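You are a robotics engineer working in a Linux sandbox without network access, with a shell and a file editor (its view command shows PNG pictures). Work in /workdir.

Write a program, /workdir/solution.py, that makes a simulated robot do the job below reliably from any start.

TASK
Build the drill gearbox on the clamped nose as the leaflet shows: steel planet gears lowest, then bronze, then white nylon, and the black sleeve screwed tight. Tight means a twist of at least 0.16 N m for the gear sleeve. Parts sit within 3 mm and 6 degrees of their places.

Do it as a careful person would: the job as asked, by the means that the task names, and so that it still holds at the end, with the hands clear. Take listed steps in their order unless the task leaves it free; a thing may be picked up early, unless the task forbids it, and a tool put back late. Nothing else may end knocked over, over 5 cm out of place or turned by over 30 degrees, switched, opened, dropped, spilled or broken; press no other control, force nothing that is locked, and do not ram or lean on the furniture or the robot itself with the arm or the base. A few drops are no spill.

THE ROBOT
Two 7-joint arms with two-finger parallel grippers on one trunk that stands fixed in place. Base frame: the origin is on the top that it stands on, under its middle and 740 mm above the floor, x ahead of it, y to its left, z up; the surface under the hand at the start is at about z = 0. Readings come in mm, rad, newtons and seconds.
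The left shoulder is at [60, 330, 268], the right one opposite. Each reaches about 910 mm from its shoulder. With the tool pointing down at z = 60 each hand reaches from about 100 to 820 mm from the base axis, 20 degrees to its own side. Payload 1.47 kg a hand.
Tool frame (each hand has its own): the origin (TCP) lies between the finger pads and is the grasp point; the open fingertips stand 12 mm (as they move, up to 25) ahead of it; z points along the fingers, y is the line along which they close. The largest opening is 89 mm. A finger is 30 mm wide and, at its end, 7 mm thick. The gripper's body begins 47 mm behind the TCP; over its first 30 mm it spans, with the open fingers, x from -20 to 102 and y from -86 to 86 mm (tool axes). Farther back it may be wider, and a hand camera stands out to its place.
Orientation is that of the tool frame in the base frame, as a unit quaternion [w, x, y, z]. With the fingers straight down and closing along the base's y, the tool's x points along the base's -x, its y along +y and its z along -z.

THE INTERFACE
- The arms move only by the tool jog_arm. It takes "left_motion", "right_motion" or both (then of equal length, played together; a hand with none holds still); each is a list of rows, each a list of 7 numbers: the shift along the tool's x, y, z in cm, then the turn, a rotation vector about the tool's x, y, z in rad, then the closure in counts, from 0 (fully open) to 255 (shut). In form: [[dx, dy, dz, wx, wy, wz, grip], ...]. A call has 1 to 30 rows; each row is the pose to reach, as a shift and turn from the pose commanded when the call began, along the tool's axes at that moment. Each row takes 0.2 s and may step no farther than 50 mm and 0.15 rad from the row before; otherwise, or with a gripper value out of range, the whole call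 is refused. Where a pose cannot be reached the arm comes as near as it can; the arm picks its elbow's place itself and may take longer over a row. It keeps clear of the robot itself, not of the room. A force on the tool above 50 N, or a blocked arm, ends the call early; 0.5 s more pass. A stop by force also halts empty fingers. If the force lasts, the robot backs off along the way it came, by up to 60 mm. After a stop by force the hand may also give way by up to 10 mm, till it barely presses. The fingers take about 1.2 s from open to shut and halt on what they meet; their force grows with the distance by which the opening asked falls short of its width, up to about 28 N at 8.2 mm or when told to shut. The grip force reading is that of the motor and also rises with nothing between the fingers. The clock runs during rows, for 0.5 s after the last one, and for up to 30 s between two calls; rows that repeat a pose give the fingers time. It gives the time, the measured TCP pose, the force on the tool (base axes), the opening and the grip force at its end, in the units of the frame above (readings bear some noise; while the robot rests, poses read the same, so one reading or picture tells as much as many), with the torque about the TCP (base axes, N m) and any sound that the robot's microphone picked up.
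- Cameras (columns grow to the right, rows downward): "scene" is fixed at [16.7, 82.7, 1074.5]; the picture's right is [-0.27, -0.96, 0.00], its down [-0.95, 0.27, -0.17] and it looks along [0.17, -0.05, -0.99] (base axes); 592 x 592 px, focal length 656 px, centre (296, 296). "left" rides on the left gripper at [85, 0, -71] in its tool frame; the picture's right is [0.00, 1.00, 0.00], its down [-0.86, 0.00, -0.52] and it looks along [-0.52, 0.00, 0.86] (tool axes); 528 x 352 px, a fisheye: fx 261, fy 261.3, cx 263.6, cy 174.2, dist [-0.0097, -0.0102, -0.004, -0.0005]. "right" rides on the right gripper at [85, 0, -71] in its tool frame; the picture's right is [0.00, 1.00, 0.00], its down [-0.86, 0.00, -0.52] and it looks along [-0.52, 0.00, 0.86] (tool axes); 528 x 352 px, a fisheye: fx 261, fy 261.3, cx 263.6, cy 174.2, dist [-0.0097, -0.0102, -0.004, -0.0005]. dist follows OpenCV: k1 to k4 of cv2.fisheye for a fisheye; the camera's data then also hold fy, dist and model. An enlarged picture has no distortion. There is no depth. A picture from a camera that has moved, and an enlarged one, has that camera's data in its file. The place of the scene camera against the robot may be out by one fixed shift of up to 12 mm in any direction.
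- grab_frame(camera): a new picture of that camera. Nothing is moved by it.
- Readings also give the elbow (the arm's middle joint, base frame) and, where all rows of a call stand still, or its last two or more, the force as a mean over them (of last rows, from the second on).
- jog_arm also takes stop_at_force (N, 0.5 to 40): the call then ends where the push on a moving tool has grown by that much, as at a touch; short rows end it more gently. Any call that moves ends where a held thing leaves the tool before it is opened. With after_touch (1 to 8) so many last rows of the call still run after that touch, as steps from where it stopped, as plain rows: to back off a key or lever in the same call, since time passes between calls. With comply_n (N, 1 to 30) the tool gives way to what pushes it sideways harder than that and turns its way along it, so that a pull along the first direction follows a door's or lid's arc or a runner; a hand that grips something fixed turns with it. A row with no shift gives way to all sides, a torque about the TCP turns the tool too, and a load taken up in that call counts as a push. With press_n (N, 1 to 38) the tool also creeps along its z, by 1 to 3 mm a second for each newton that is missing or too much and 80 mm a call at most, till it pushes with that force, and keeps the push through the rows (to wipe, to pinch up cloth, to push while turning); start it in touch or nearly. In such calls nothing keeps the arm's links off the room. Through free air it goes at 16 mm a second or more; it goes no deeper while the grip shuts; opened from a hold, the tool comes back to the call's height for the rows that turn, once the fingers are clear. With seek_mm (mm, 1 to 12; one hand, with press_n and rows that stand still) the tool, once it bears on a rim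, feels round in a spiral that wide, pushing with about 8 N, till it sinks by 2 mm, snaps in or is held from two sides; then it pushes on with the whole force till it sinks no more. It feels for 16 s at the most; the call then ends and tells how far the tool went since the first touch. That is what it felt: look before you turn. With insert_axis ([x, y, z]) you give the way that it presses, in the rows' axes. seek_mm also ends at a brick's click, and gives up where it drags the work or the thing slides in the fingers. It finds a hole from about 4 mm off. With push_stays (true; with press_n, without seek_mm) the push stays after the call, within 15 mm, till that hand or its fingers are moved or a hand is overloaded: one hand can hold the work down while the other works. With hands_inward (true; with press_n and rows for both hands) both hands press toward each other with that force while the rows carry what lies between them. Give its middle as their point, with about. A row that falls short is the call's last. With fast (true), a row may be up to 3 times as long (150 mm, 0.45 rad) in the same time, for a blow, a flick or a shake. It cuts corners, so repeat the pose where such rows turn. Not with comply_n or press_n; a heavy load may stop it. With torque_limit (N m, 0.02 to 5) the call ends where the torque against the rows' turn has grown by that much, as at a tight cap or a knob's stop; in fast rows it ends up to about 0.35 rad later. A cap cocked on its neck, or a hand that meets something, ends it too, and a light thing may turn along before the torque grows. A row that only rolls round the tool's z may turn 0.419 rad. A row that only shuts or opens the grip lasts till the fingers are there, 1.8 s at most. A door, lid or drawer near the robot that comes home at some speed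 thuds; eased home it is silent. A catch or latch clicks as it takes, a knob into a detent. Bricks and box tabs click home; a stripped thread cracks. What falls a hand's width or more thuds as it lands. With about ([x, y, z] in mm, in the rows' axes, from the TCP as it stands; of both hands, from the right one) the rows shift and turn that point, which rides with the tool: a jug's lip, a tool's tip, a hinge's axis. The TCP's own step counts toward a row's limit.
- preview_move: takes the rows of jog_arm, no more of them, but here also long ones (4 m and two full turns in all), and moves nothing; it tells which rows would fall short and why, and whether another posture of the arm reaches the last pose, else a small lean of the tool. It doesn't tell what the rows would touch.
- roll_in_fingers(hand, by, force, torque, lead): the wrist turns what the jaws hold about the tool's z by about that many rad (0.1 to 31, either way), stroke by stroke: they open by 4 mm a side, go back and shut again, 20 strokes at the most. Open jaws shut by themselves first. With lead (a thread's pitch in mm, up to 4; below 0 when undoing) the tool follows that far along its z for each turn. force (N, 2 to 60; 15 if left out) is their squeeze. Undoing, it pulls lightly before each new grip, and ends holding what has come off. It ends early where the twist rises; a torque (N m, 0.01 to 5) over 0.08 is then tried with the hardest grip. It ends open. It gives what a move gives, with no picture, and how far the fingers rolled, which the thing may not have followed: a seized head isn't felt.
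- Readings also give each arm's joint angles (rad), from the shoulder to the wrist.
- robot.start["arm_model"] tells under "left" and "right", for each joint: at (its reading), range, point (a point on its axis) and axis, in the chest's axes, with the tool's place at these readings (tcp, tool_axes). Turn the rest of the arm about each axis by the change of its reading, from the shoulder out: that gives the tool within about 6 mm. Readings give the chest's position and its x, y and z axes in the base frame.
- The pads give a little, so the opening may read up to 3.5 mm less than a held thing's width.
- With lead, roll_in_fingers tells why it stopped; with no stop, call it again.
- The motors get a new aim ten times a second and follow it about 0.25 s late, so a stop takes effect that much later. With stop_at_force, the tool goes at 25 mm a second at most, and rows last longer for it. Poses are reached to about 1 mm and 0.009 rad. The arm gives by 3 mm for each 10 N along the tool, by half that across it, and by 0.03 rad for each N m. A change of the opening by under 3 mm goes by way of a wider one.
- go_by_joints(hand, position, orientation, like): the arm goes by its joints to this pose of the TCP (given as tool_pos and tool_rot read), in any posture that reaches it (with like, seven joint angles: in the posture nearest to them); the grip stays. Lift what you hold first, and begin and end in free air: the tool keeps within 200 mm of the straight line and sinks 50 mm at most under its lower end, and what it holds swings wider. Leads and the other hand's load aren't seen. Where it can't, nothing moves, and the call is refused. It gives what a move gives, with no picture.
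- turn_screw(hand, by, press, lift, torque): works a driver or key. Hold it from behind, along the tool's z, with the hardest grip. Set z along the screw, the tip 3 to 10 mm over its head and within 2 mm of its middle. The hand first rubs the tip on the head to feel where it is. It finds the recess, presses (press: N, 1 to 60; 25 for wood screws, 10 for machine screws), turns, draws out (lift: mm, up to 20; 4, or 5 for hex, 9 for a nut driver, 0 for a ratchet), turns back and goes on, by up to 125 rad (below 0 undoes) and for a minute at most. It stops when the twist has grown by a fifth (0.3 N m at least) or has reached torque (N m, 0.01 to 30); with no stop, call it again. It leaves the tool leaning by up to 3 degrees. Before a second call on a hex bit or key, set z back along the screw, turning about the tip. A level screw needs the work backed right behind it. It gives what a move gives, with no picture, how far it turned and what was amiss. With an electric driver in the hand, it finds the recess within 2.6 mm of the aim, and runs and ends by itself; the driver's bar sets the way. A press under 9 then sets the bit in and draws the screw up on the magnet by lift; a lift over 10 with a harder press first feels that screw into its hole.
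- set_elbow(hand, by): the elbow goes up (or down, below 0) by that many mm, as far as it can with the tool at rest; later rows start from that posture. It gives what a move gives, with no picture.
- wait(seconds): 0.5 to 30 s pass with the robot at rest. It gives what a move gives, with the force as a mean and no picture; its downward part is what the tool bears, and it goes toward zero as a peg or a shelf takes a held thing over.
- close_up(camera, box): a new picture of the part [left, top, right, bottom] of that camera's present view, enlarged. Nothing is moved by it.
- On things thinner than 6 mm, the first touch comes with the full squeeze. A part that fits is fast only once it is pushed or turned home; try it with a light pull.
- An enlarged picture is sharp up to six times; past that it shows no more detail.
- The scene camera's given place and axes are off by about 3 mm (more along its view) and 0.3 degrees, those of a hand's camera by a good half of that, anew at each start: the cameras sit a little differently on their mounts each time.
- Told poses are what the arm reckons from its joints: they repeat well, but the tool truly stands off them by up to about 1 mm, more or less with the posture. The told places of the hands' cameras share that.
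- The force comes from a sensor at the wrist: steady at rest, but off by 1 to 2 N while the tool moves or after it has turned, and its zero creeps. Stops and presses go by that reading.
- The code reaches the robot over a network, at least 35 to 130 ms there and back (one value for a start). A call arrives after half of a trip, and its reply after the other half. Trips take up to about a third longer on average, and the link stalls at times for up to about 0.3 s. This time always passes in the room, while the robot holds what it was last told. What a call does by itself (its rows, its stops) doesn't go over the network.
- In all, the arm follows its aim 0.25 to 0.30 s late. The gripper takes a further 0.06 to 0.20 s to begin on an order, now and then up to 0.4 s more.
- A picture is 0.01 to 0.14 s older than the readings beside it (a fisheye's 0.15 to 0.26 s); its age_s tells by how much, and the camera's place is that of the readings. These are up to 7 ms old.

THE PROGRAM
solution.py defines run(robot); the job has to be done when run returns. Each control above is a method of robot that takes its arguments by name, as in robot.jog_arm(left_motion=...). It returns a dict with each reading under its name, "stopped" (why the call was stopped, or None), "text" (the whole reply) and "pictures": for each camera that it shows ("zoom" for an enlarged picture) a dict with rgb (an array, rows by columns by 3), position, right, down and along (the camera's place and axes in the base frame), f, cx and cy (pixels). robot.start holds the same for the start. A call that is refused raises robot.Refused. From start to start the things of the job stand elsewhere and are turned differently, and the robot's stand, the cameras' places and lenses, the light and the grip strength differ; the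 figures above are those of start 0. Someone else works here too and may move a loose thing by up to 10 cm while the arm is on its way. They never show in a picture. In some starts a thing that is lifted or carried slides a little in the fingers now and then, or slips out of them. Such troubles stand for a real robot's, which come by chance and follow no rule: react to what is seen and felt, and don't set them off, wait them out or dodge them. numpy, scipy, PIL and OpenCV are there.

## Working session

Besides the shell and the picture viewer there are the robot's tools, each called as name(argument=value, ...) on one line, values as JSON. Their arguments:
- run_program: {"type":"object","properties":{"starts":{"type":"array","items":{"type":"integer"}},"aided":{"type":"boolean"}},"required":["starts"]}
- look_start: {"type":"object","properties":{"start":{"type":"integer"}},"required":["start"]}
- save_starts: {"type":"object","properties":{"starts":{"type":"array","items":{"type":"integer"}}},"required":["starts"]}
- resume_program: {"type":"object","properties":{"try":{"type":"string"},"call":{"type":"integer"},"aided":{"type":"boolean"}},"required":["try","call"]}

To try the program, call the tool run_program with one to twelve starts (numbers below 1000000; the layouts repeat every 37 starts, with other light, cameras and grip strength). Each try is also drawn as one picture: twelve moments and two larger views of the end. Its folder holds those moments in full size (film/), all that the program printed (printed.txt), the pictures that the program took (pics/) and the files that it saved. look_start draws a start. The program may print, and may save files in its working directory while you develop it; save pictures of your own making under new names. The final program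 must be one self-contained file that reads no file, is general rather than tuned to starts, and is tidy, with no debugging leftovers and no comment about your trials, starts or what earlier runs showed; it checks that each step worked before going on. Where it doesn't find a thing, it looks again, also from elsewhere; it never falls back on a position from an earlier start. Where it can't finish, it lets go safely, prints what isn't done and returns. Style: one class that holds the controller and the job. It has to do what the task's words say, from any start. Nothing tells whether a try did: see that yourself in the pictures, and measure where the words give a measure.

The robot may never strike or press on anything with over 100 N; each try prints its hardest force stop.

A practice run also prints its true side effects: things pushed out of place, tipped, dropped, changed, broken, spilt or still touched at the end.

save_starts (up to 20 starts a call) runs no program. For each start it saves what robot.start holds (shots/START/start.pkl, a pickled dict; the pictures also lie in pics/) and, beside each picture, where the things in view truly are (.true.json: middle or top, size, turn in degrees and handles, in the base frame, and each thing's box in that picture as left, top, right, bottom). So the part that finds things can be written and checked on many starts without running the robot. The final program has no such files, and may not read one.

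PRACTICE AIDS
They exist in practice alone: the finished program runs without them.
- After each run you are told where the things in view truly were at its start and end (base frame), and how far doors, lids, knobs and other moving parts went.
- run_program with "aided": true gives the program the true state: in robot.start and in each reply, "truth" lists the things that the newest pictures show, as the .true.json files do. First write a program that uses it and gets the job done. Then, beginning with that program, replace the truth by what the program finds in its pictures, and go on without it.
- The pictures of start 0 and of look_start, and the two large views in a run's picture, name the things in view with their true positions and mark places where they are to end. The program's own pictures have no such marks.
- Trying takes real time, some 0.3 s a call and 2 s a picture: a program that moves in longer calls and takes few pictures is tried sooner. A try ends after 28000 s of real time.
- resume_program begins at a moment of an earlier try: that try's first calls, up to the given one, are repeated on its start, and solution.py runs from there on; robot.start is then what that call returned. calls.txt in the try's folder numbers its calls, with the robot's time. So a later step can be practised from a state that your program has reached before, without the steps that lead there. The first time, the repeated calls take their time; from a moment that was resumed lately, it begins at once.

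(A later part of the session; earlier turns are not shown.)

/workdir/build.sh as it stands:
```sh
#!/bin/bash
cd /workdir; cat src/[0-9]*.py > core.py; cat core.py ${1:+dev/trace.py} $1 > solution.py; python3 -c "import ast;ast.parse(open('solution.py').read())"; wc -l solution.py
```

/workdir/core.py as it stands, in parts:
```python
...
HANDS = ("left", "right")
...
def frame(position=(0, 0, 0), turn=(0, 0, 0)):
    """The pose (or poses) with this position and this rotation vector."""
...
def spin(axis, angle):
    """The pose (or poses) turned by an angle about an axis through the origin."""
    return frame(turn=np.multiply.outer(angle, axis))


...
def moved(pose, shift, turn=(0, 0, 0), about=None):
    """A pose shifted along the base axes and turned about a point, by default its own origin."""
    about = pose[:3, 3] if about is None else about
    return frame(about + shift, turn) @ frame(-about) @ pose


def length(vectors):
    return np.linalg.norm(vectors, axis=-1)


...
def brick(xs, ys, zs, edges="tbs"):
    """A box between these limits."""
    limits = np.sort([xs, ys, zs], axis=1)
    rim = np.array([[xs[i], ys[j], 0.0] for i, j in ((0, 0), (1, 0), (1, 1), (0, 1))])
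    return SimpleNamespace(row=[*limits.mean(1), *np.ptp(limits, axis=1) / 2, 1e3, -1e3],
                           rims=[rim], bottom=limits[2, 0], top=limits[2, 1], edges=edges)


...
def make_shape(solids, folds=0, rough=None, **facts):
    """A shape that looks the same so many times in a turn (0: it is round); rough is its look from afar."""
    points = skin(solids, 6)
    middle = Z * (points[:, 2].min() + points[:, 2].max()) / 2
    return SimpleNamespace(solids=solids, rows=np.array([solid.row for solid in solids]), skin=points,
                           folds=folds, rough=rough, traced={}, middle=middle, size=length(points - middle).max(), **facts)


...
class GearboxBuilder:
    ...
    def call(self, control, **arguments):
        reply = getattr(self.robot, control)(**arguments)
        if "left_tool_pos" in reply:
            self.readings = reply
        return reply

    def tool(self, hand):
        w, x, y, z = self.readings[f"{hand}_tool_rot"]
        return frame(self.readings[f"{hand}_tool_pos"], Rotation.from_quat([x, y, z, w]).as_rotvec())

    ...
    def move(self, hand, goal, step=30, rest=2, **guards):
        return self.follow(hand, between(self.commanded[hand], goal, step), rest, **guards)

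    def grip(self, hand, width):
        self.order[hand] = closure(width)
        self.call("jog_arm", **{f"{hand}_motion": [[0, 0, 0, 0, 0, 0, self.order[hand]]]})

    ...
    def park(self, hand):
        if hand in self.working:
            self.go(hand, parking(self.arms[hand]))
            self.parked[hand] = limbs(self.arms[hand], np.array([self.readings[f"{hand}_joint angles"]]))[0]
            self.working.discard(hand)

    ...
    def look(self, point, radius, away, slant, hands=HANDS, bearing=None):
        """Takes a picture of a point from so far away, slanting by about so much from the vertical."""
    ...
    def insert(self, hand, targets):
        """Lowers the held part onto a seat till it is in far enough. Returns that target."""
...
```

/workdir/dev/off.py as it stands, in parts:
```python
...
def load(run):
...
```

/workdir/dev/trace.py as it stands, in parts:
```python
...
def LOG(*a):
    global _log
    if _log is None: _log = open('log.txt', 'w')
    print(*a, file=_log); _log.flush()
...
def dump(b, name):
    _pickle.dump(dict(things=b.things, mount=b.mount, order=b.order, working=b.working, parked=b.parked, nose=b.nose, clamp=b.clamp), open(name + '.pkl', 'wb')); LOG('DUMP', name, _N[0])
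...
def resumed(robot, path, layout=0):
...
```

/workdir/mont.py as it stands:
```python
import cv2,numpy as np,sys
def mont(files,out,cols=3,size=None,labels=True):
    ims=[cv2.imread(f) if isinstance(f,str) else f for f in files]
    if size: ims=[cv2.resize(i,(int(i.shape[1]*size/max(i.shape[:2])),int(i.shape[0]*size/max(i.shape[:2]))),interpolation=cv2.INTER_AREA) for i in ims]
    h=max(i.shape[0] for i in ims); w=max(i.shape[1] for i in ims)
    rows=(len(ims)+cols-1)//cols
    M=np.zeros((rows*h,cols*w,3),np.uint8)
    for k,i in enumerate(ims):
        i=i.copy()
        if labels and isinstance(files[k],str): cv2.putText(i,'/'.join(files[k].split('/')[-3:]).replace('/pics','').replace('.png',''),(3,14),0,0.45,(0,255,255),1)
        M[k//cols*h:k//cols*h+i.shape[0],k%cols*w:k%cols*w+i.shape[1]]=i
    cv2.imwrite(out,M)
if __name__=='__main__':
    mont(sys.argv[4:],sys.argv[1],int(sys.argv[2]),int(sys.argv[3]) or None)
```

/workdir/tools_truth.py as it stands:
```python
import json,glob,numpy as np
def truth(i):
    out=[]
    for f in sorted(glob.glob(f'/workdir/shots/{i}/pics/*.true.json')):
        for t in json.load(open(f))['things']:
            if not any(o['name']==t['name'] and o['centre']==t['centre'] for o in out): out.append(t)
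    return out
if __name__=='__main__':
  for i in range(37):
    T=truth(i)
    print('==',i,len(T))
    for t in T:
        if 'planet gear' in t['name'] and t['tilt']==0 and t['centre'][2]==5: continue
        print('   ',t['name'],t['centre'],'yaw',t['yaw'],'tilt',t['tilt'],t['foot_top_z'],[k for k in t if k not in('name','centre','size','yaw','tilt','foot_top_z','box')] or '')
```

View /tmp/a.png

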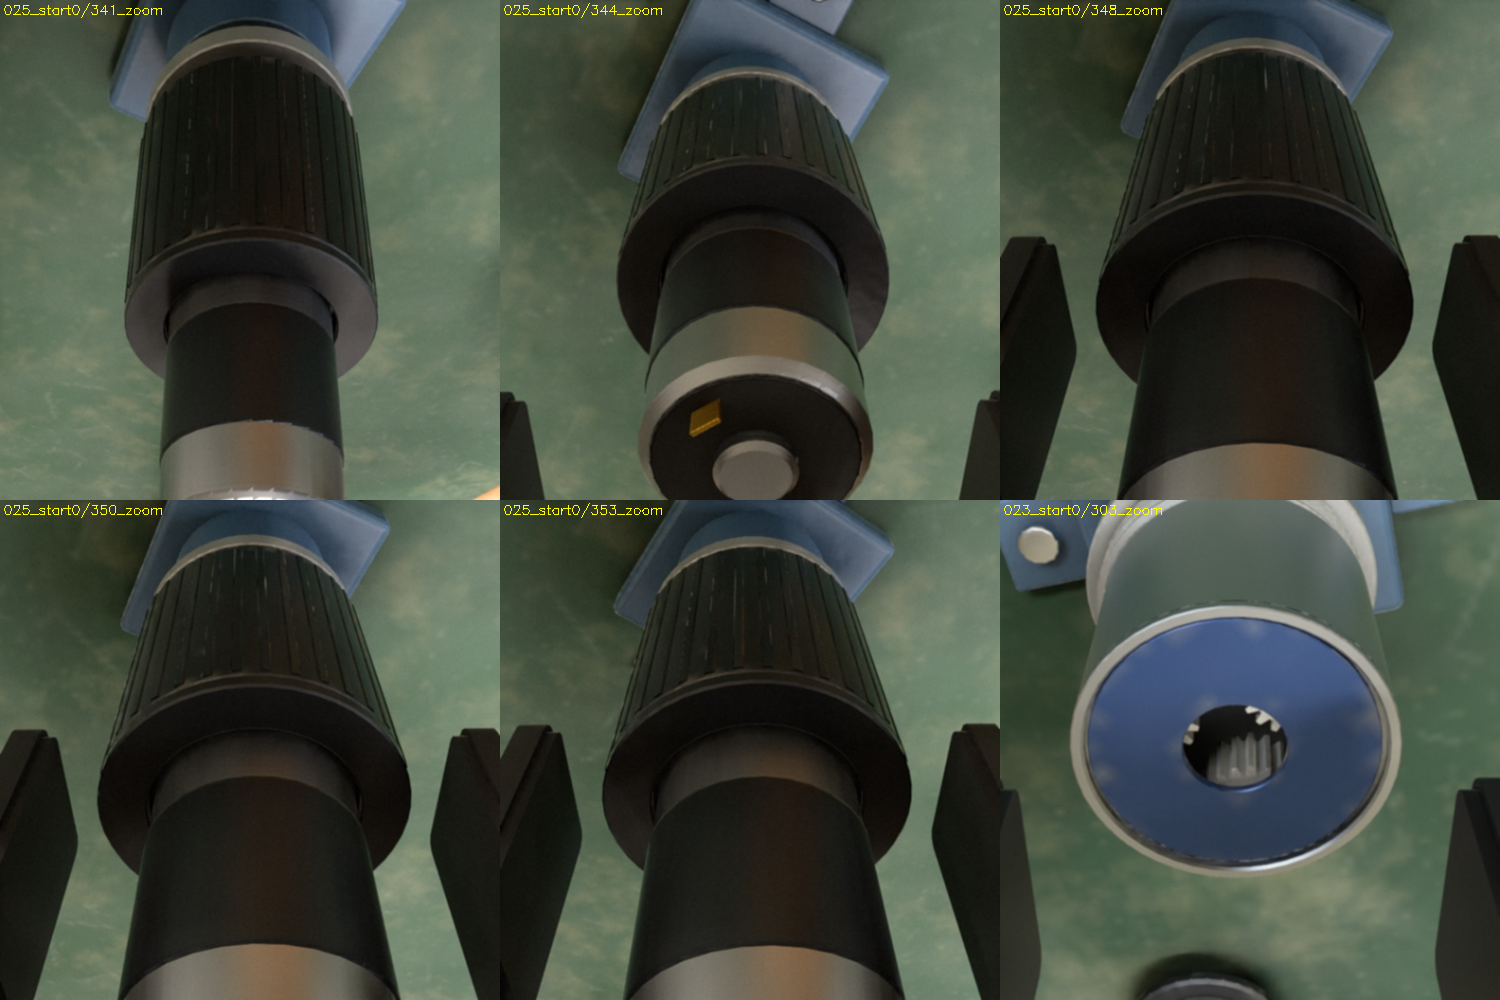

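```bash
cd /workdir
cat > dev/e11.py <<'EOF'
def run(robot):
    b=resumed(robot,'024_start0/s10'); hand='left'
    def yaw(): return [(t['yaw'],t['foot_top_z']) for t in b.truth if 'sleeve' in t['name']]
    b.move(hand,moved(b.tool(hand),Z*2))
    b.grip(hand,-1); LOG(yaw())
    T=b.commanded[hand]
    for a in (0.02,0.04,0.06,0.08,0.10,0.12,0.15,0.18,0.21,0.25,0.3):
        b.move(hand,T@spin(Z,a),rest=1); b.call('grab_frame',camera=hand); LOG(a,b.readings['left_wrist_torque'],yaw())
        if abs(b.readings['left_wrist_torque'][2])>0.42: break
    for a in a-np.array((0.02,0.04,0.06,0.08,0.1,0.14,0.18,0.25)):
        b.move(hand,T@spin(Z,a),rest=1); b.call('grab_frame',camera=hand); LOG(a,b.readings['left_wrist_torque'],yaw())
EOF
./build.sh dev/e11.py; tail -1 runs/025_start0/calls.txt
```

```text
1102 solution.py
299 674.0 s close_up
```

resume_program(try="025_start0", call=299, aided=true)

```text
start 0: the program ran to its end; ended at 692 s after 31 calls; force stops 0; side effects: gb sleeve is still touched; picture: runs/026_start0/film.png
truly, at the start (base frame, mm): output spindle middle [169.0, 143.0, 27.0], turned -38.0 degrees; steel planet gear middle [290.0, 186.0, 5.0], turned 80.0 degrees; steel planet gear middle [284.0, 111.0, 5.0], turned 76.0 degrees; steel planet gear middle [324.0, 166.0, 5.0], turned -68.0 degrees; planet carrier middle [179.0, -118.0, 11.0], turned 151.0 degrees; bronze planet gear middle [253.0, 144.0, 5.0], turned 51.0 degrees; bronze planet gear middle [214.0, 80.0, 5.0], turned 100.0 degrees; bronze planet gear middle [111.0, 160.0, 5.0], turned -148.0 degrees; planet carrier middle [111.0, -200.0, 11.0], turned 17.0 degrees; nylon planet gear middle [354.0, 219.0, 5.0], turned -40.0 degrees; nylon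 planet gear middle [257.0, 280.0, 5.0], turned 151.0 degrees; nylon planet gear middle [183.0, 145.0, 5.0], turned -143.0 degrees; ring gear middle [133.0, 57.0, 22.0], turned 5.0 degrees; thrust washer middle [276.0, -169.0, 27.0], turned 87.0 degrees; drill motor middle [387.0, -67.0, 38.0], turned -49.0 degrees; gear sleeve middle [43.0, 201.0, 29.0], turned 110.0 degrees
truly, at the end (base frame, mm): drill motor middle [220.0, -20.0, 132.0], turned -25.0 degrees; gear sleeve middle [220.0, -20.0, 83.0], turned 134.0 degrees; thumb nut middle [200.0, -596.0, 139.0], turned -90.0 degrees; wooden parts board middle [275.0, -209.0, 28.0], turned -93.0 degrees; end bracket middle [200.0, -560.0, 129.0], turned -90.0 degrees; thumb nut middle [200.0, -524.0, 139.0], turned -90.0 degrees; new armature middle [210.0, -715.0, 70.0], turned 90.0 degrees; burnt armature middle [200.0, -560.0, 75.0], turned 90.0 degrees; gearbox leaflet middle [553.0, -32.0, 133.0], turned -91.0 degrees; wooden armature block middle [210.0, -715.0, 14.0], turned -90.0 degrees; motor leaflet middle [579.0, -560.0, 133.0], turned -90.0 degrees; scrap tray middle [245.0, -395.0, 14.0], turned -90.0 degrees
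```

```bash
cd /workdir && d=$(ls -d runs/* | tail -1); cut -c1-200 $d/log.txt | grep -vE '^  #.*[0-9] $'
```

```text
[(127.0, [54.0, 112.0])]
0.02 [-0.01, 0.03, 0.3] [(126.0, [54.0, 112.0])]
0.04 [-0.02, 0.0, 0.29] [(125.0, [54.0, 112.0])]
0.06 [-0.01, 0.01, 0.3] [(124.0, [54.0, 112.0])]
0.08 [-0.02, 0.01, 0.27] [(123.0, [54.0, 112.0])]
0.1 [0.0, 0.06, 0.36] [(122.0, [54.0, 112.0])]
0.12 [-0.01, 0.06, 0.74] [(122.0, [54.0, 112.0])]
0.09999999999999999 [-0.01, 0.05, 0.34] [(122.0, [54.0, 112.0])]
0.07999999999999999 [-0.01, 0.04, -0.22] [(122.0, [54.0, 112.0])]
0.06 [0.01, 0.03, -0.25] [(123.0, [54.0, 112.0])]
0.039999999999999994 [-0.03, 0.0, -0.27] [(124.0, [54.0, 112.0])]
0.01999999999999999 [-0.03, 0.02, -0.28] [(125.0, [54.0, 112.0])]
-0.020000000000000018 [-0.04, 0.01, -0.28] [(128.0, [54.0, 112.0])]
-0.06 [-0.03, 0.06, -0.26] [(130.0, [54.0, 112.0])]
-0.13 [-0.03, 0.04, -0.22] [(134.0, [54.0, 112.0])]
```

```bash
cd /workdir
python3 - <<'EOF'
from tools_truth import truth
import numpy as np,cv2
im=np.full((700,1200,3),255,np.uint8)
P=lambda x,y:(int(600-y),int(600-x))
for i in range(37):
    T=truth(i); w=[t for t in T if 'washer' in t['name']][0]['centre']
    for t in T:
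        if 'washer' in t['name']: continue
        x,y=t['centre'][0]-w[0]+276,t['centre'][1]-w[1]-169
        cv2.circle(im,P(x,y),int(t['size'][0]/2),(0,0,255) if t['tilt']>40 else (90,90,90),1)
        if x>410 or y<-350 or y>430: cv2.putText(im,str(i),P(x,y-8),0,.4,(200,0,0),1)
    print(i,w[:2],end='; ')
for r in ((167,385,-140,-278),(165,325,-340,-450),(440,670,150,-215),(150,250,-510,-610)): cv2.rectangle(im,P(r[0],r[2]),P(r[1],r[3]),(0,160,0),1)
cv2.circle(im,P(220,-20),34,(255,0,0),2)
cv2.imwrite('/tmp/a.png',im)
EOF
```

```text
0 [276.0, -169.0]; 1 [306.0, -293.0]; 2 [264.0, -275.0]; 3 [263.0, -88.0]; 4 [318.0, -122.0]; 5 [295.0, -193.0]; 6 [270.0, -155.0]; 7 [264.0, -71.0]; 8 [240.0, -174.0]; 9 [268.0, -184.0]; 10 [277.0, -75.0]; 11 [292.0, -280.0]; 12 [310.0, -187.0]; 13 [325.0, -213.0]; 14 [290.0, -382.0]; 15 [263.0, 46.0]; 16 [300.0, -170.0]; 17 [301.0, -145.0]; 18 [248.0, -141.0]; 19 [208.0, -65.0]; 20 [266.0, -243.0]; 21 [264.0, -173.0]; 22 [270.0, -155.0]; 23 [277.0, -176.0]; 24 [313.0, -133.0]; 25 [309.0, -58.0]; 26 [313.0, -182.0]; 27 [283.0, -68.0]; 28 [284.0, -120.0]; 29 [274.0, -183.0]; 30 [288.0, -336.0]; 31 [276.0, -156.0]; 32 [167.0, -83.0]; 33 [270.0, -55.0]; 34 [249.0, -180.0]; 35 [270.0, -155.0]; 36 [291.0, -169.0]; 
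```

View /tmp/a.png

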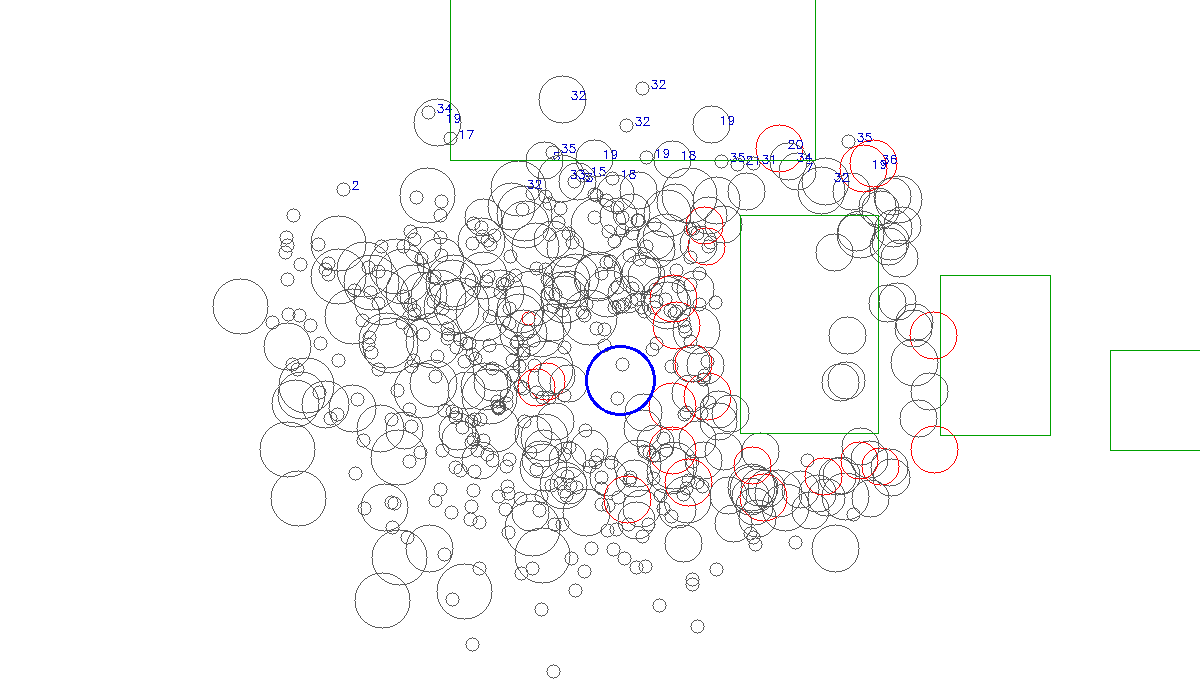

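```bash
cd /workdir
cat > dev/e13.py <<'EOF'
def run(robot):
    b=GearboxBuilder(robot); T=robot.start['truth']
    w=[t for t in T if 'washer' in t['name']][0]['centre']; x=w[0]+150
    b.things.append(SimpleNamespace(kind='x',shape=make_shape([brick((x,800),(-700,700),(0,60)),brick((x+35,800),(-700,700),(0,120)),brick((x+75,800),(-700,700),(0,260)),brick((-100,800),(-700,700),(0,80))]),pose=frame()))
    for h in HANDS: b.park(h)
    tiles=[]
    for r in range(3):
        for c in range(3):
            p=b.call('close_up',camera='scene',box=[c*197,r*197,c*197+197,r*197+197])['pictures']['zoom']; tiles.append(p)
    _pickle.dump(dict(tiles=tiles,whole=b.call('grab_frame',camera='scene')['pictures']['scene'],truth=T,readings={k:v for k,v in b.readings.items() if k not in('pictures','truth')},start={k:v for k,v in robot.start.items()}),open('scene.pkl','wb'))
    todo=[t for t in T if t['tilt']>5 or t['foot_top_z'][0]>1 and 'washer' not in t['name']]+[t for t in T if 'spindle' in t['name']]+[t for t in T if 'steel' in t['name']][:2]+[t for t in T if 'nylon' in t['name']][:2]
    done=[]
    for t in sorted(todo,key=lambda t:t['centre'][1]):
        p=np.array(t['centre'])
        if any(length(p-q)<35 for q in done): continue
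        done.append(p)
        try: b.look(p,75,230,0.5)
        except RuntimeError as e: LOG(e)
EOF
./build.sh dev/e13.py
```

```text
1109 solution.py
```

run_program(starts=[17,9,13,28,26,3,20,27,14,2], aided=true)

```text
start 17: the program ran to its end; ended at 42 s after 30 calls; force stops 0; side effects: none; picture: runs/027_start17/film.png
truly, at the start (base frame, mm): output spindle middle [400.0, -80.0, 13.0], turned -154.0 degrees; steel planet gear middle [269.0, 187.0, 5.0], turned -154.0 degrees; steel planet gear middle [487.0, 174.0, 5.0], turned -104.0 degrees; steel planet gear middle [366.0, -15.0, 5.0], turned -49.0 degrees; planet carrier middle [379.0, -264.0, 11.0], turned 104.0 degrees; bronze planet gear middle [-46.0, 71.0, 5.0], turned 57.0 degrees; bronze planet gear middle [385.0, 137.0, 5.0], turned -59.0 degrees; bronze planet gear middle [178.0, 55.0, 5.0], turned -86.0 degrees; planet carrier middle [159.0, -256.0, 11.0], turned -157.0 degrees; nylon planet gear middle [264.0, -83.0, 5.0], turned 109.0 degrees; nylon planet gear middle [307.0, 96.0, 7.0], turned 19.0 degrees; nylon planet gear middle [164.0, -68.0, 5.0], turned 35.0 degrees; ring gear middle [258.0, 128.0, 22.0], turned 107.0 degrees; thrust washer middle [301.0, -145.0, 27.0], turned 92.0 degrees; drill motor middle [300.0, -52.0, 22.0], turned -18.0 degrees; gear sleeve middle [97.0, 92.0, 29.0], turned -7.0 degrees
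truly, at the end (base frame, mm): output spindle middle [400.0, -80.0, 13.0], turned -154.0 degrees; steel planet gear middle [269.0, 187.0, 5.0], turned -154.0 degrees; steel planet gear middle [487.0, 174.0, 5.0], turned -104.0 degrees; steel planet gear middle [366.0, -15.0, 5.0], turned -49.0 degrees; planet carrier middle [379.0, -264.0, 11.0], turned 104.0 degrees; bronze planet gear middle [-46.0, 71.0, 5.0], turned 57.0 degrees; bronze planet gear middle [385.0, 137.0, 5.0], turned -59.0 degrees; bronze planet gear middle [178.0, 55.0, 5.0], turned -86.0 degrees; planet carrier middle [159.0, -256.0, 11.0], turned -157.0 degrees; nylon planet gear middle [264.0, -83.0, 5.0], turned 109.0 degrees; nylon planet gear middle [307.0, 96.0, 7.0], turned 19.0 degrees; nylon planet gear middle [164.0, -68.0, 5.0], turned 35.0 degrees; ring gear middle [258.0, 128.0, 22.0], turned 107.0 degrees; thrust washer middle [301.0, -145.0, 27.0], turned 92.0 degrees; drill motor middle [300.0, -52.0, 22.0], turned -18.0 degrees; gear sleeve middle [97.0, 92.0, 29.0], turned -7.0 degrees

start 9: the program ran to its end; ended at 33 s after 25 calls; force stops 0; side effects: none; picture: runs/027_start9/film.png
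truly, at the start (base frame, mm): output spindle middle [211.0, 39.0, 13.0], turned -42.0 degrees; steel planet gear middle [375.0, -37.0, 5.0], turned 84.0 degrees; steel planet gear middle [234.0, 110.0, 5.0], turned -176.0 degrees; steel planet gear middle [130.0, -26.0, 5.0], turned -170.0 degrees; planet carrier middle [402.0, -53.0, 11.0], turned 132.0 degrees; bronze planet gear middle [377.0, 145.0, 5.0], turned -35.0 degrees; bronze planet gear middle [232.0, 172.0, 5.0], turned 129.0 degrees; bronze planet gear middle [223.0, 288.0, 5.0], turned 163.0 degrees; planet carrier middle [303.0, 15.0, 11.0], turned 102.0 degrees; nylon planet gear middle [116.0, 18.0, 5.0], turned -75.0 degrees; nylon planet gear middle [182.0, 141.0, 5.0], turned -131.0 degrees; nylon planet gear middle [279.0, -89.0, 5.0], turned 16.0 degrees; ring gear middle [44.0, 156.0, 22.0], turned -15.0 degrees; thrust washer middle [268.0, -184.0, 27.0], turned 81.0 degrees; drill motor middle [196.0, -122.0, 27.0], turned 176.0 degrees; gear sleeve middle [310.0, 132.0, 29.0], turned -103.0 degrees
truly, at the end (base frame, mm): output spindle middle [211.0, 39.0, 13.0], turned -42.0 degrees; steel planet gear middle [375.0, -37.0, 5.0], turned 84.0 degrees; steel planet gear middle [234.0, 110.0, 5.0], turned -176.0 degrees; steel planet gear middle [130.0, -26.0, 5.0], turned -170.0 degrees; planet carrier middle [402.0, -53.0, 11.0], turned 132.0 degrees; bronze planet gear middle [377.0, 145.0, 5.0], turned -35.0 degrees; bronze planet gear middle [232.0, 172.0, 5.0], turned 129.0 degrees; bronze planet gear middle [223.0, 288.0, 5.0], turned 163.0 degrees; planet carrier middle [303.0, 15.0, 11.0], turned 102.0 degrees; nylon planet gear middle [116.0, 18.0, 5.0], turned -75.0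 degrees; nylon planet gear middle [182.0, 141.0, 5.0], turned -131.0 degrees; nylon planet gear middle [279.0, -89.0, 5.0], turned 16.0 degrees; ring gear middle [44.0, 156.0, 22.0], turned -15.0 degrees; thrust washer middle [268.0, -184.0, 27.0], turned 81.0 degrees; drill motor middle [196.0, -122.0, 27.0], turned 176.0 degrees; gear sleeve middle [310.0, 132.0, 29.0], turned -103.0 degrees

start 13: the program ran to its end; ended at 35 s after 26 calls; force stops 0; side effects: none; picture: runs/027_start13/film.png
truly, at the start (base frame, mm): output spindle middle [210.0, 96.0, 27.0], turned 33.0 degrees; steel planet gear middle [23.0, -141.0, 5.0], turned 39.0 degrees; steel planet gear middle [161.0, -45.0, 5.0], turned -10.0 degrees; steel planet gear middle [284.0, 22.0, 5.0], turned -108.0 degrees; planet carrier middle [106.0, -127.0, 11.0], turned 77.0 degrees; bronze planet gear middle [82.0, -80.0, 5.0], turned 33.0 degrees; bronze planet gear middle [452.0, 140.0, 5.0], turned -105.0 degrees; bronze planet gear middle [44.0, -103.0, 5.0], turned 90.0 degrees; planet carrier middle [409.0, -99.0, 11.0], turned 158.0 degrees; nylon planet gear middle [280.0, 178.0, 5.0], turned 162.0 degrees; nylon planet gear middle [154.0, -10.0, 5.0], turned 139.0 degrees; nylon planet gear middle [323.0, -128.0, 5.0], turned -121.0 degrees; ring gear middle [340.0, 36.0, 22.0], turned -17.0 degrees; thrust washer middle [325.0, -213.0, 27.0], turned 85.0 degrees; drill motor middle [314.0, -377.0, 35.0], turned 19.0 degrees; gear sleeve middle [380.0, 192.0, 29.0], turned 75.0 degrees
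truly, at the end (base frame, mm): output spindle middle [210.0, 96.0, 27.0], turned 33.0 degrees; steel planet gear middle [23.0, -141.0, 5.0], turned 39.0 degrees; steel planet gear middle [161.0, -45.0, 5.0], turned -10.0 degrees; steel planet gear middle [284.0, 22.0, 5.0], turned -108.0 degrees; planet carrier middle [106.0, -127.0, 11.0], turned 77.0 degrees; bronze planet gear middle [82.0, -80.0, 5.0], turned 33.0 degrees; bronze planet gear middle [452.0, 140.0, 5.0], turned -105.0 degrees; bronze planet gear middle [44.0, -103.0, 5.0], turned 90.0 degrees; planet carrier middle [409.0, -99.0, 11.0], turned 158.0 degrees; nylon planet gear middle [280.0, 178.0, 5.0], turned 162.0 degrees; nylon planet gear middle [154.0, -10.0, 5.0], turned 139.0 degrees; nylon planet gear middle [323.0, -128.0, 5.0], turned -121.0 degrees; ring gear middle [340.0, 36.0, 22.0], turned -17.0 degrees; thrust washer middle [325.0, -213.0, 27.0], turned 85.0 degrees; drill motor middle [314.0, -377.0, 35.0], turned 19.0 degrees; gear sleeve middle [380.0, 192.0, 29.0], turned 75.0 degrees

start 28: the program crashed; ended at 0 s after 0 calls; force stops 0; side effects: none; picture: runs/027_start28/film.png
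truly, at the start (base frame, mm): output spindle middle [143.0, -103.0, 13.0], turned 97.0 degrees; steel planet gear middle [347.0, 39.0, 5.0], turned -131.0 degrees; steel planet gear middle [71.0, -104.0, 5.0], turned 1.0 degrees; steel planet gear middle [297.0, 5.0, 5.0], turned 25.0 degrees; planet carrier middle [141.0, -240.0, 11.0], turned 7.0 degrees; bronze planet gear middle [280.0, 202.0, 5.0], turned -67.0 degrees; bronze planet gear middle [362.0, -59.0, 5.0], turned -123.0 degrees; bronze planet gear middle [37.0, 65.0, 5.0], turned 103.0 degrees; planet carrier middle [115.0, -168.0, 11.0], turned 146.0 degrees; nylon planet gear middle [187.0, 125.0, 5.0], turned -169.0 degrees; nylon planet gear middle [373.0, 155.0, 5.0], turned -13.0 degrees; nylon planet gear middle [89.0, 179.0, 5.0], turned 37.0 degrees; ring gear middle [225.0, 216.0, 22.0], turned 103.0 degrees; thrust washer middle [284.0, -120.0, 27.0], turned 91.0 degrees; drill motor middle [109.0, 22.0, 22.0], turned -71.0 degrees; gear sleeve middle [332.0, 311.0, 29.0], turned -72.0 degrees
truly, at the end (base frame, mm): output spindle middle [143.0, -103.0, 13.0], turned 97.0 degrees; steel planet gear middle [347.0, 39.0, 5.0], turned -131.0 degrees; steel planet gear middle [71.0, -104.0, 5.0], turned 1.0 degrees; steel planet gear middle [297.0, 5.0, 5.0], turned 25.0 degrees; planet carrier middle [141.0, -240.0, 11.0], turned 7.0 degrees; bronze planet gear middle [280.0, 202.0, 5.0], turned -67.0 degrees; bronze planet gear middle [362.0, -59.0, 5.0], turned -123.0 degrees; bronze planet gear middle [37.0, 65.0, 5.0], turned 103.0 degrees; planet carrier middle [115.0, -168.0, 11.0], turned 146.0 degrees; nylon planet gear middle [187.0, 125.0, 5.0], turned -169.0 degrees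; nylon planet gear middle [373.0, 155.0, 5.0], turned -13.0 degrees; nylon planet gear middle [89.0, 179.0, 5.0], turned 37.0 degrees; ring gear middle [225.0, 216.0, 22.0], turned 103.0 degrees; thrust washer middle [284.0, -120.0, 27.0], turned 91.0 degrees; drill motor middle [109.0, 22.0, 22.0], turned -71.0 degrees; gear sleeve middle [332.0, 311.0, 29.0], turned -72.0 degrees
Traceback (most recent call last):
  File "solution.py", line 1096, in run
    for h in HANDS: b.park(h)
                    ~~~~~~^^^
  File "solution.py", line 670, in park
    self.go(hand, parking(self.arms[hand]))
    ~~~~~~~^^^^^^^^^^^^^^^^^^^^^^^^^^^^^^^^
  File "solution.py", line 657, in go
    raise RuntimeError("there is no free way for the hand")
RuntimeError: there is no free way for the hand

start 26: the program ran to its end; ended at 33 s after 24 calls; force stops 0; side effects: none; picture: runs/027_start26/film.png
truly, at the start (base frame, mm): output spindle middle [315.0, 35.0, 27.0], turned 161.0 degrees; steel planet gear middle [79.0, 16.0, 5.0], turned 168.0 degrees; steel planet gear middle [185.0, 167.0, 5.0], turned -64.0 degrees; steel planet gear middle [361.0, 99.0, 5.0], turned 2.0 degrees; planet carrier middle [228.0, -131.0, 11.0], turned 71.0 degrees; bronze planet gear middle [38.0, 135.0, 5.0], turned -66.0 degrees; bronze planet gear middle [157.0, -101.0, 5.0], turned 175.0 degrees; bronze planet gear middle [292.0, -17.0, 5.0], turned -33.0 degrees; planet carrier middle [177.0, -272.0, 11.0], turned 177.0 degrees; nylon planet gear middle [297.0, 54.0, 5.0], turned 66.0 degrees; nylon planet gear middle [234.0, 81.0, 5.0], turned -51.0 degrees; nylon planet gear middle [333.0, -37.0, 5.0], turned -148.0 degrees; ring gear middle [152.0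, 24.0, 22.0], turned 12.0 degrees; thrust washer middle [313.0, -182.0, 27.0], turned 94.0 degrees; drill motor middle [367.0, -50.0, 38.0], turned 119.0 degrees; gear sleeve middle [252.0, 281.0, 29.0], turned 109.0 degrees
truly, at the end (base frame, mm): output spindle middle [315.0, 35.0, 27.0], turned 161.0 degrees; steel planet gear middle [79.0, 16.0, 5.0], turned 168.0 degrees; steel planet gear middle [185.0, 167.0, 5.0], turned -64.0 degrees; steel planet gear middle [361.0, 99.0, 5.0], turned 2.0 degrees; planet carrier middle [228.0, -131.0, 11.0], turned 71.0 degrees; bronze planet gear middle [38.0, 135.0, 5.0], turned -66.0 degrees; bronze planet gear middle [157.0, -101.0, 5.0], turned 175.0 degrees; bronze planet gear middle [292.0, -17.0, 5.0], turned -33.0 degrees; planet carrier middle [177.0, -272.0, 11.0], turned 177.0 degrees; nylon planet gear middle [297.0, 54.0, 5.0], turned 66.0 degrees; nylon planet gear middle [234.0, 81.0, 5.0], turned -51.0 degrees; nylon planet gear middle [333.0, -37.0, 5.0], turned -148.0 degrees; ring gear middle [152.0, 24.0, 22.0], turned 12.0 degrees; thrust washer middle [313.0, -182.0, 27.0], turned 94.0 degrees; drill motor middle [367.0, -50.0, 38.0], turned 119.0 degrees; gear sleeve middle [252.0, 281.0, 29.0], turned 109.0 degrees

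start 3: the program ran to its end; ended at 39 s after 23 calls; force stops 0; side effects: none; picture: runs/027_start3/film.png
truly, at the start (base frame, mm): output spindle middle [406.0, 104.0, 36.0], turned -33.0 degrees; steel planet gear middle [277.0, 119.0, 5.0], turned -65.0 degrees; steel planet gear middle [406.0, 107.0, 5.0], turned -46.0 degrees; steel planet gear middle [14.0, 160.0, 5.0], turned 46.0 degrees; planet carrier middle [127.0, -22.0, 11.0], turned -64.0 degrees; bronze planet gear middle [356.0, 73.0, 5.0], turned 155.0 degrees; bronze planet gear middle [137.0, 239.0, 5.0], turned 174.0 degrees; bronze planet gear middle [195.0, 362.0, 5.0], turned 28.0 degrees; planet carrier middle [102.0, 113.0, 11.0], turned -65.0 degrees; nylon planet gear middle [128.0, 172.0, 5.0], turned -35.0 degrees; nylon planet gear middle [179.0, 183.0, 5.0], turned -41.0 degrees; nylon planet gear middle [341.0, 278.0, 5.0], turned 98.0 degrees; ring gear middle [312.0, 198.0, 22.0], turned 143.0 degrees; thrust washer middle [263.0, -88.0, 27.0], turned 90.0 degrees; drill motor middle [288.0, 17.0, 38.0], turned -80.0 degrees; gear sleeve middle [281.0, 441.0, 29.0], turned 101.0 degrees
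truly, at the end (base frame, mm): output spindle middle [406.0, 104.0, 36.0], turned -33.0 degrees; steel planet gear middle [277.0, 119.0, 5.0], turned -65.0 degrees; steel planet gear middle [406.0, 107.0, 5.0], turned -46.0 degrees; steel planet gear middle [14.0, 160.0, 5.0], turned 46.0 degrees; planet carrier middle [127.0, -22.0, 11.0], turned -64.0 degrees; bronze planet gear middle [356.0, 73.0, 5.0], turned 155.0 degrees; bronze planet gear middle [137.0, 239.0, 5.0], turned 174.0 degrees; bronze planet gear middle [195.0, 362.0, 5.0], turned 28.0 degrees; planet carrier middle [102.0, 113.0, 11.0], turned -65.0 degrees; nylon planet gear middle [128.0, 172.0, 5.0], turned -35.0 degrees; nylon planet gear middle [179.0, 183.0, 5.0], turned -41.0 degrees; nylon planet gear middle [341.0, 278.0, 5.0], turned 98.0 degrees; ring gear middle [312.0, 198.0, 22.0], turned 143.0 degrees; thrust washer middle [263.0, -88.0, 27.0], turned 90.0 degrees; drill motor middle [288.0, 17.0, 38.0], turned -80.0 degrees; gear sleeve middle [281.0, 441.0, 29.0], turned 101.0 degrees

start 20: the program ran to its end; ended at 44 s after 29 calls; force stops 0; side effects: none; picture: runs/027_start20/film.png
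truly, at the start (base frame, mm): output spindle middle [139.0, -197.0, 27.0], turned -111.0 degrees; steel planet gear middle [108.0, -171.0, 5.0], turned 108.0 degrees; steel planet gear middle [301.0, -129.0, 5.0], turned -160.0 degrees; steel planet gear middle [332.0, 105.0, 5.0], turned -174.0 degrees; planet carrier middle [375.0, -182.0, 11.0], turned 159.0 degrees; bronze planet gear middle [230.0, 188.0, 5.0], turned 167.0 degrees; bronze planet gear middle [94.0, -15.0, 5.0], turned 25.0 degrees; bronze planet gear middle [130.0, -281.0, 5.0], turned 96.0 degrees; planet carrier middle [349.0, -364.0, 11.0], turned 166.0 degrees; nylon planet gear middle [328.0, -80.0, 5.0], turned -8.0 degrees; nylon planet gear middle [160.0, -59.0, 5.0], turned -49.0 degrees; nylon planet gear middle [354.0, 44.0, 5.0], turned -113.0 degrees; ring gear middle [257.0, -14.0, 22.0], turned -119.0 degrees; thrust washer middle [266.0, -243.0, 27.0], turned 94.0 degrees; drill motor middle [442.0, -253.0, 21.0], turned 102.0 degrees; gear sleeve middle [133.0, 128.0, 29.0], turned -64.0 degrees
truly, at the end (base frame, mm): output spindle middle [139.0, -197.0, 27.0], turned -111.0 degrees; steel planet gear middle [108.0, -171.0, 5.0], turned 108.0 degrees; steel planet gear middle [301.0, -129.0, 5.0], turned -160.0 degrees; steel planet gear middle [332.0, 105.0, 5.0], turned -174.0 degrees; planet carrier middle [375.0, -182.0, 11.0], turned 159.0 degrees; bronze planet gear middle [230.0, 188.0, 5.0], turned 167.0 degrees; bronze planet gear middle [94.0, -15.0, 5.0], turned 25.0 degrees; bronze planet gear middle [130.0, -281.0, 5.0], turned 96.0 degrees; planet carrier middle [349.0, -364.0, 11.0], turned 166.0 degrees; nylon planet gear middle [328.0, -80.0, 5.0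], turned -8.0 degrees; nylon planet gear middle [160.0, -59.0, 5.0], turned -49.0 degrees; nylon planet gear middle [354.0, 44.0, 5.0], turned -113.0 degrees; ring gear middle [257.0, -14.0, 22.0], turned -119.0 degrees; thrust washer middle [266.0, -243.0, 27.0], turned 94.0 degrees; drill motor middle [442.0, -253.0, 21.0], turned 102.0 degrees; gear sleeve middle [133.0, 128.0, 29.0], turned -64.0 degrees

start 27: the program ran to its end; ended at 45 s after 27 calls; force stops 0; side effects: none; picture: runs/027_start27/film.png
truly, at the start (base frame, mm): output spindle middle [272.0, -146.0, 39.0], turned 53.0 degrees; steel planet gear middle [374.0, 69.0, 5.0], turned 25.0 degrees; steel planet gear middle [273.0, 253.0, 5.0], turned -173.0 degrees; steel planet gear middle [39.0, 169.0, 5.0], turned -133.0 degrees; planet carrier middle [416.0, -150.0, 11.0], turned -82.0 degrees; bronze planet gear middle [146.0, 292.0, 5.0], turned 67.0 degrees; bronze planet gear middle [332.0, 186.0, 5.0], turned 66.0 degrees; bronze planet gear middle [141.0, 112.0, 5.0], turned 112.0 degrees; planet carrier middle [109.0, -169.0, 11.0], turned -88.0 degrees; nylon planet gear middle [127.0, 72.0, 5.0], turned -71.0 degrees; nylon planet gear middle [153.0, 214.0, 5.0], turned -59.0 degrees; nylon planet gear middle [306.0, 45.0, 5.0], turned 21.0 degrees; ring gear middle [108.0, 14.0, 22.0], turned -154.0 degrees; thrust washer middle [283.0, -68.0, 27.0], turned 110.0 degrees; drill motor middle [114.0, -77.0, 38.0], turned 26.0 degrees; gear sleeve middle [290.0, 112.0, 29.0], turned 107.0 degrees
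truly, at the end (base frame, mm): steel planet gear middle [374.0, 69.0, 5.0], turned 25.0 degrees; steel planet gear middle [273.0, 253.0, 5.0], turned -173.0 degrees; steel planet gear middle [39.0, 169.0, 5.0], turned -133.0 degrees; planet carrier middle [416.0, -150.0, 11.0], turned -82.0 degrees; bronze planet gear middle [146.0, 292.0, 5.0], turned 67.0 degrees; bronze planet gear middle [332.0, 186.0, 5.0], turned 66.0 degrees; bronze planet gear middle [141.0, 112.0, 5.0], turned 112.0 degrees; planet carrier middle [109.0, -169.0, 11.0], turned -88.0 degrees; nylon planet gear middle [127.0, 72.0, 5.0], turned -71.0 degrees; nylon planet gear middle [153.0, 214.0, 5.0], turned -59.0 degrees; nylon planet gear middle [306.0, 45.0, 5.0], turned 21.0 degrees; ring gear middle [108.0, 14.0, 22.0], turned -154.0 degrees; thrust washer middle [283.0, -68.0, 27.0], turned 110.0 degrees; drill motor middle [114.0, -77.0, 38.0], turned 26.0 degrees; gear sleeve middle [290.0, 112.0, 29.0], turned 107.0 degrees; gearbox leaflet middle [563.0, 85.0, 133.0], turned -94.0 degrees

start 14: the program ran to its end; ended at 31 s after 23 calls; force stops 0; side effects: none; picture: runs/027_start14/film.png
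truly, at the start (base frame, mm): output spindle middle [154.0, -93.0, 27.0], turned 167.0 degrees; steel planet gear middle [235.0, -316.0, 5.0], turned -5.0 degrees; steel planet gear middle [351.0, 59.0, 5.0], turned -48.0 degrees; steel planet gear middle [346.0, -149.0, 5.0], turned -139.0 degrees; planet carrier middle [362.0, -447.0, 23.0], turned 87.0 degrees; bronze planet gear middle [78.0, -255.0, 5.0], turned -179.0 degrees; bronze planet gear middle [387.0, -94.0, 5.0], turned 41.0 degrees; bronze planet gear middle [271.0, -269.0, 5.0], turned 163.0 degrees; planet carrier middle [104.0, -423.0, 11.0], turned -63.0 degrees; nylon planet gear middle [394.0, -251.0, 5.0], turned -159.0 degrees; nylon planet gear middle [201.0, -314.0, 5.0], turned -58.0 degrees; nylon planet gear middle [280.0, -36.0, 5.0], turned -175.0 degrees; ring gear middle [267.0, -108.0, 22.0], turned -8.0 degrees; thrust washer middle [290.0, -382.0, 27.0], turned 97.0 degrees; drill motor middle [102.0, -199.0, 38.0], turned 3.0 degrees; gear sleeve middle [165.0, 100.0, 29.0], turned 120.0 degrees
truly, at the end (base frame, mm): output spindle middle [154.0, -93.0, 27.0], turned 167.0 degrees; steel planet gear middle [235.0, -316.0, 5.0], turned -5.0 degrees; steel planet gear middle [351.0, 59.0, 5.0], turned -48.0 degrees; steel planet gear middle [346.0, -149.0, 5.0], turned -139.0 degrees; planet carrier middle [362.0, -447.0, 23.0], turned 87.0 degrees; bronze planet gear middle [78.0, -255.0, 5.0], turned -179.0 degrees; bronze planet gear middle [387.0, -94.0, 5.0], turned 41.0 degrees; bronze planet gear middle [271.0, -269.0, 5.0], turned 163.0 degrees; planet carrier middle [104.0, -423.0, 11.0], turned -63.0 degrees; nylon planet gear middle [394.0, -251.0, 5.0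], turned -159.0 degrees; nylon planet gear middle [201.0, -314.0, 5.0], turned -58.0 degrees; nylon planet gear middle [280.0, -36.0, 5.0], turned -175.0 degrees; ring gear middle [267.0, -108.0, 22.0], turned -8.0 degrees; thrust washer middle [290.0, -382.0, 27.0], turned 97.0 degrees; drill motor middle [102.0, -199.0, 38.0], turned 3.0 degrees; gear sleeve middle [165.0, 100.0, 29.0], turned 120.0 degrees

start 2: the program ran to its end; ended at 46 s after 29 calls; force stops 0; side effects: none; picture: runs/027_start2/film.png
truly, at the start (base frame, mm): output spindle middle [371.0, 11.0, 27.0], turned -79.0 degrees; steel planet gear middle [19.0, -222.0, 5.0], turned 167.0 degrees; steel planet gear middle [117.0, 20.0, 5.0], turned -42.0 degrees; steel planet gear middle [220.0, 2.0, 5.0], turned -111.0 degrees; planet carrier middle [298.0, -68.0, 11.0], turned -137.0 degrees; bronze planet gear middle [399.0, 151.0, 5.0], turned 177.0 degrees; bronze planet gear middle [134.0, -70.0, 5.0], turned -85.0 degrees; bronze planet gear middle [366.0, -64.0, 5.0], turned -112.0 degrees; planet carrier middle [382.0, -383.0, 11.0], turned 157.0 degrees; nylon planet gear middle [281.0, -120.0, 5.0], turned 1.0 degrees; nylon planet gear middle [133.0, -103.0, 5.0], turned -92.0 degrees; nylon planet gear middle [347.0, -120.0, 5.0], turned 156.0 degrees; ring gear middle [123.0, -179.0, 22.0], turned -166.0 degrees; thrust washer middle [264.0, -275.0, 27.0], turned 84.0 degrees; drill motor middle [139.0, -440.0, 21.0], turned -18.0 degrees; gear sleeve middle [283.0, 33.0, 29.0], turned 32.0 degrees
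truly, at the end (base frame, mm): output spindle middle [371.0, 11.0, 27.0], turned -79.0 degrees; steel planet gear middle [19.0, -222.0, 5.0], turned 167.0 degrees; steel planet gear middle [117.0, 20.0, 5.0], turned -42.0 degrees; steel planet gear middle [220.0, 2.0, 5.0], turned -111.0 degrees; planet carrier middle [298.0, -68.0, 11.0], turned -137.0 degrees; bronze planet gear middle [399.0, 151.0, 5.0], turned 177.0 degrees; bronze planet gear middle [134.0, -70.0, 5.0], turned -85.0 degrees; bronze planet gear middle [366.0, -64.0, 5.0], turned -112.0 degrees; planet carrier middle [382.0, -383.0, 11.0], turned 157.0 degrees; nylon planet gear middle [281.0, -120.0, 5.0], turned 1.0 degrees; nylon planet gear middle [133.0, -103.0, 5.0], turned -92.0 degrees; nylon planet gear middle [347.0, -120.0, 5.0], turned 156.0 degrees; ring gear middle [123.0, -179.0, 22.0], turned -166.0 degrees; thrust washer middle [264.0, -275.0, 27.0], turned 84.0 degrees; drill motor middle [139.0, -440.0, 21.0], turned -18.0 degrees; gear sleeve middle [283.0, 33.0, 29.0], turned 32.0 degrees
```

```bash
cd /workdir
cat > dev/t2.py <<'EOF'
from off import *
d=pickle.load(open('/workdir/runs/027_start17/scene.pkl','rb'))
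for p in d['tiles'][:5]: print(p['rgb'].shape,p['f'],p['cx'],p['cy'],p['position'],p['along'],[k for k in p])
p=d['whole']; print(p['f'],p['cx'],p['cy'],p['position'])
big=np.vstack([np.hstack([d['tiles'][r*3+c]['rgb'] for c in range(3)]) for r in range(3)])
cv2.imwrite('/tmp/a.png',big[:1500,:,::-1])
EOF
cd dev; python3 t2.py
```

```text
(592, 592, 3) 2352.9 889.5 889.5 [-17.6 -77.8 986. ] [ 0.27  0.06 -0.96] ['position', 'right', 'down', 'along', 'f', 'cx', 'cy', 'age_s', 'rgb']
(592, 592, 3) 2352.9 297.5 889.5 [-17.6 -77.8 986. ] [ 0.27  0.06 -0.96] ['position', 'right', 'down', 'along', 'f', 'cx', 'cy', 'age_s', 'rgb']
(592, 592, 3) 2352.9 -294.5 889.5 [-17.6 -77.8 986. ] [ 0.27  0.06 -0.96] ['position', 'right', 'down', 'along', 'f', 'cx', 'cy', 'age_s', 'rgb']
(592, 592, 3) 2352.9 889.5 297.5 [-17.6 -77.8 986. ] [ 0.27  0.06 -0.96] ['position', 'right', 'down', 'along', 'f', 'cx', 'cy', 'age_s', 'rgb']
(592, 592, 3) 2352.9 297.5 297.5 [-17.6 -77.8 986. ] [ 0.27  0.06 -0.96] ['position', 'right', 'down', 'along', 'f', 'cx', 'cy', 'age_s', 'rgb']
783.0 296.0 296.0 [-17.6 -77.8 986. ]
```

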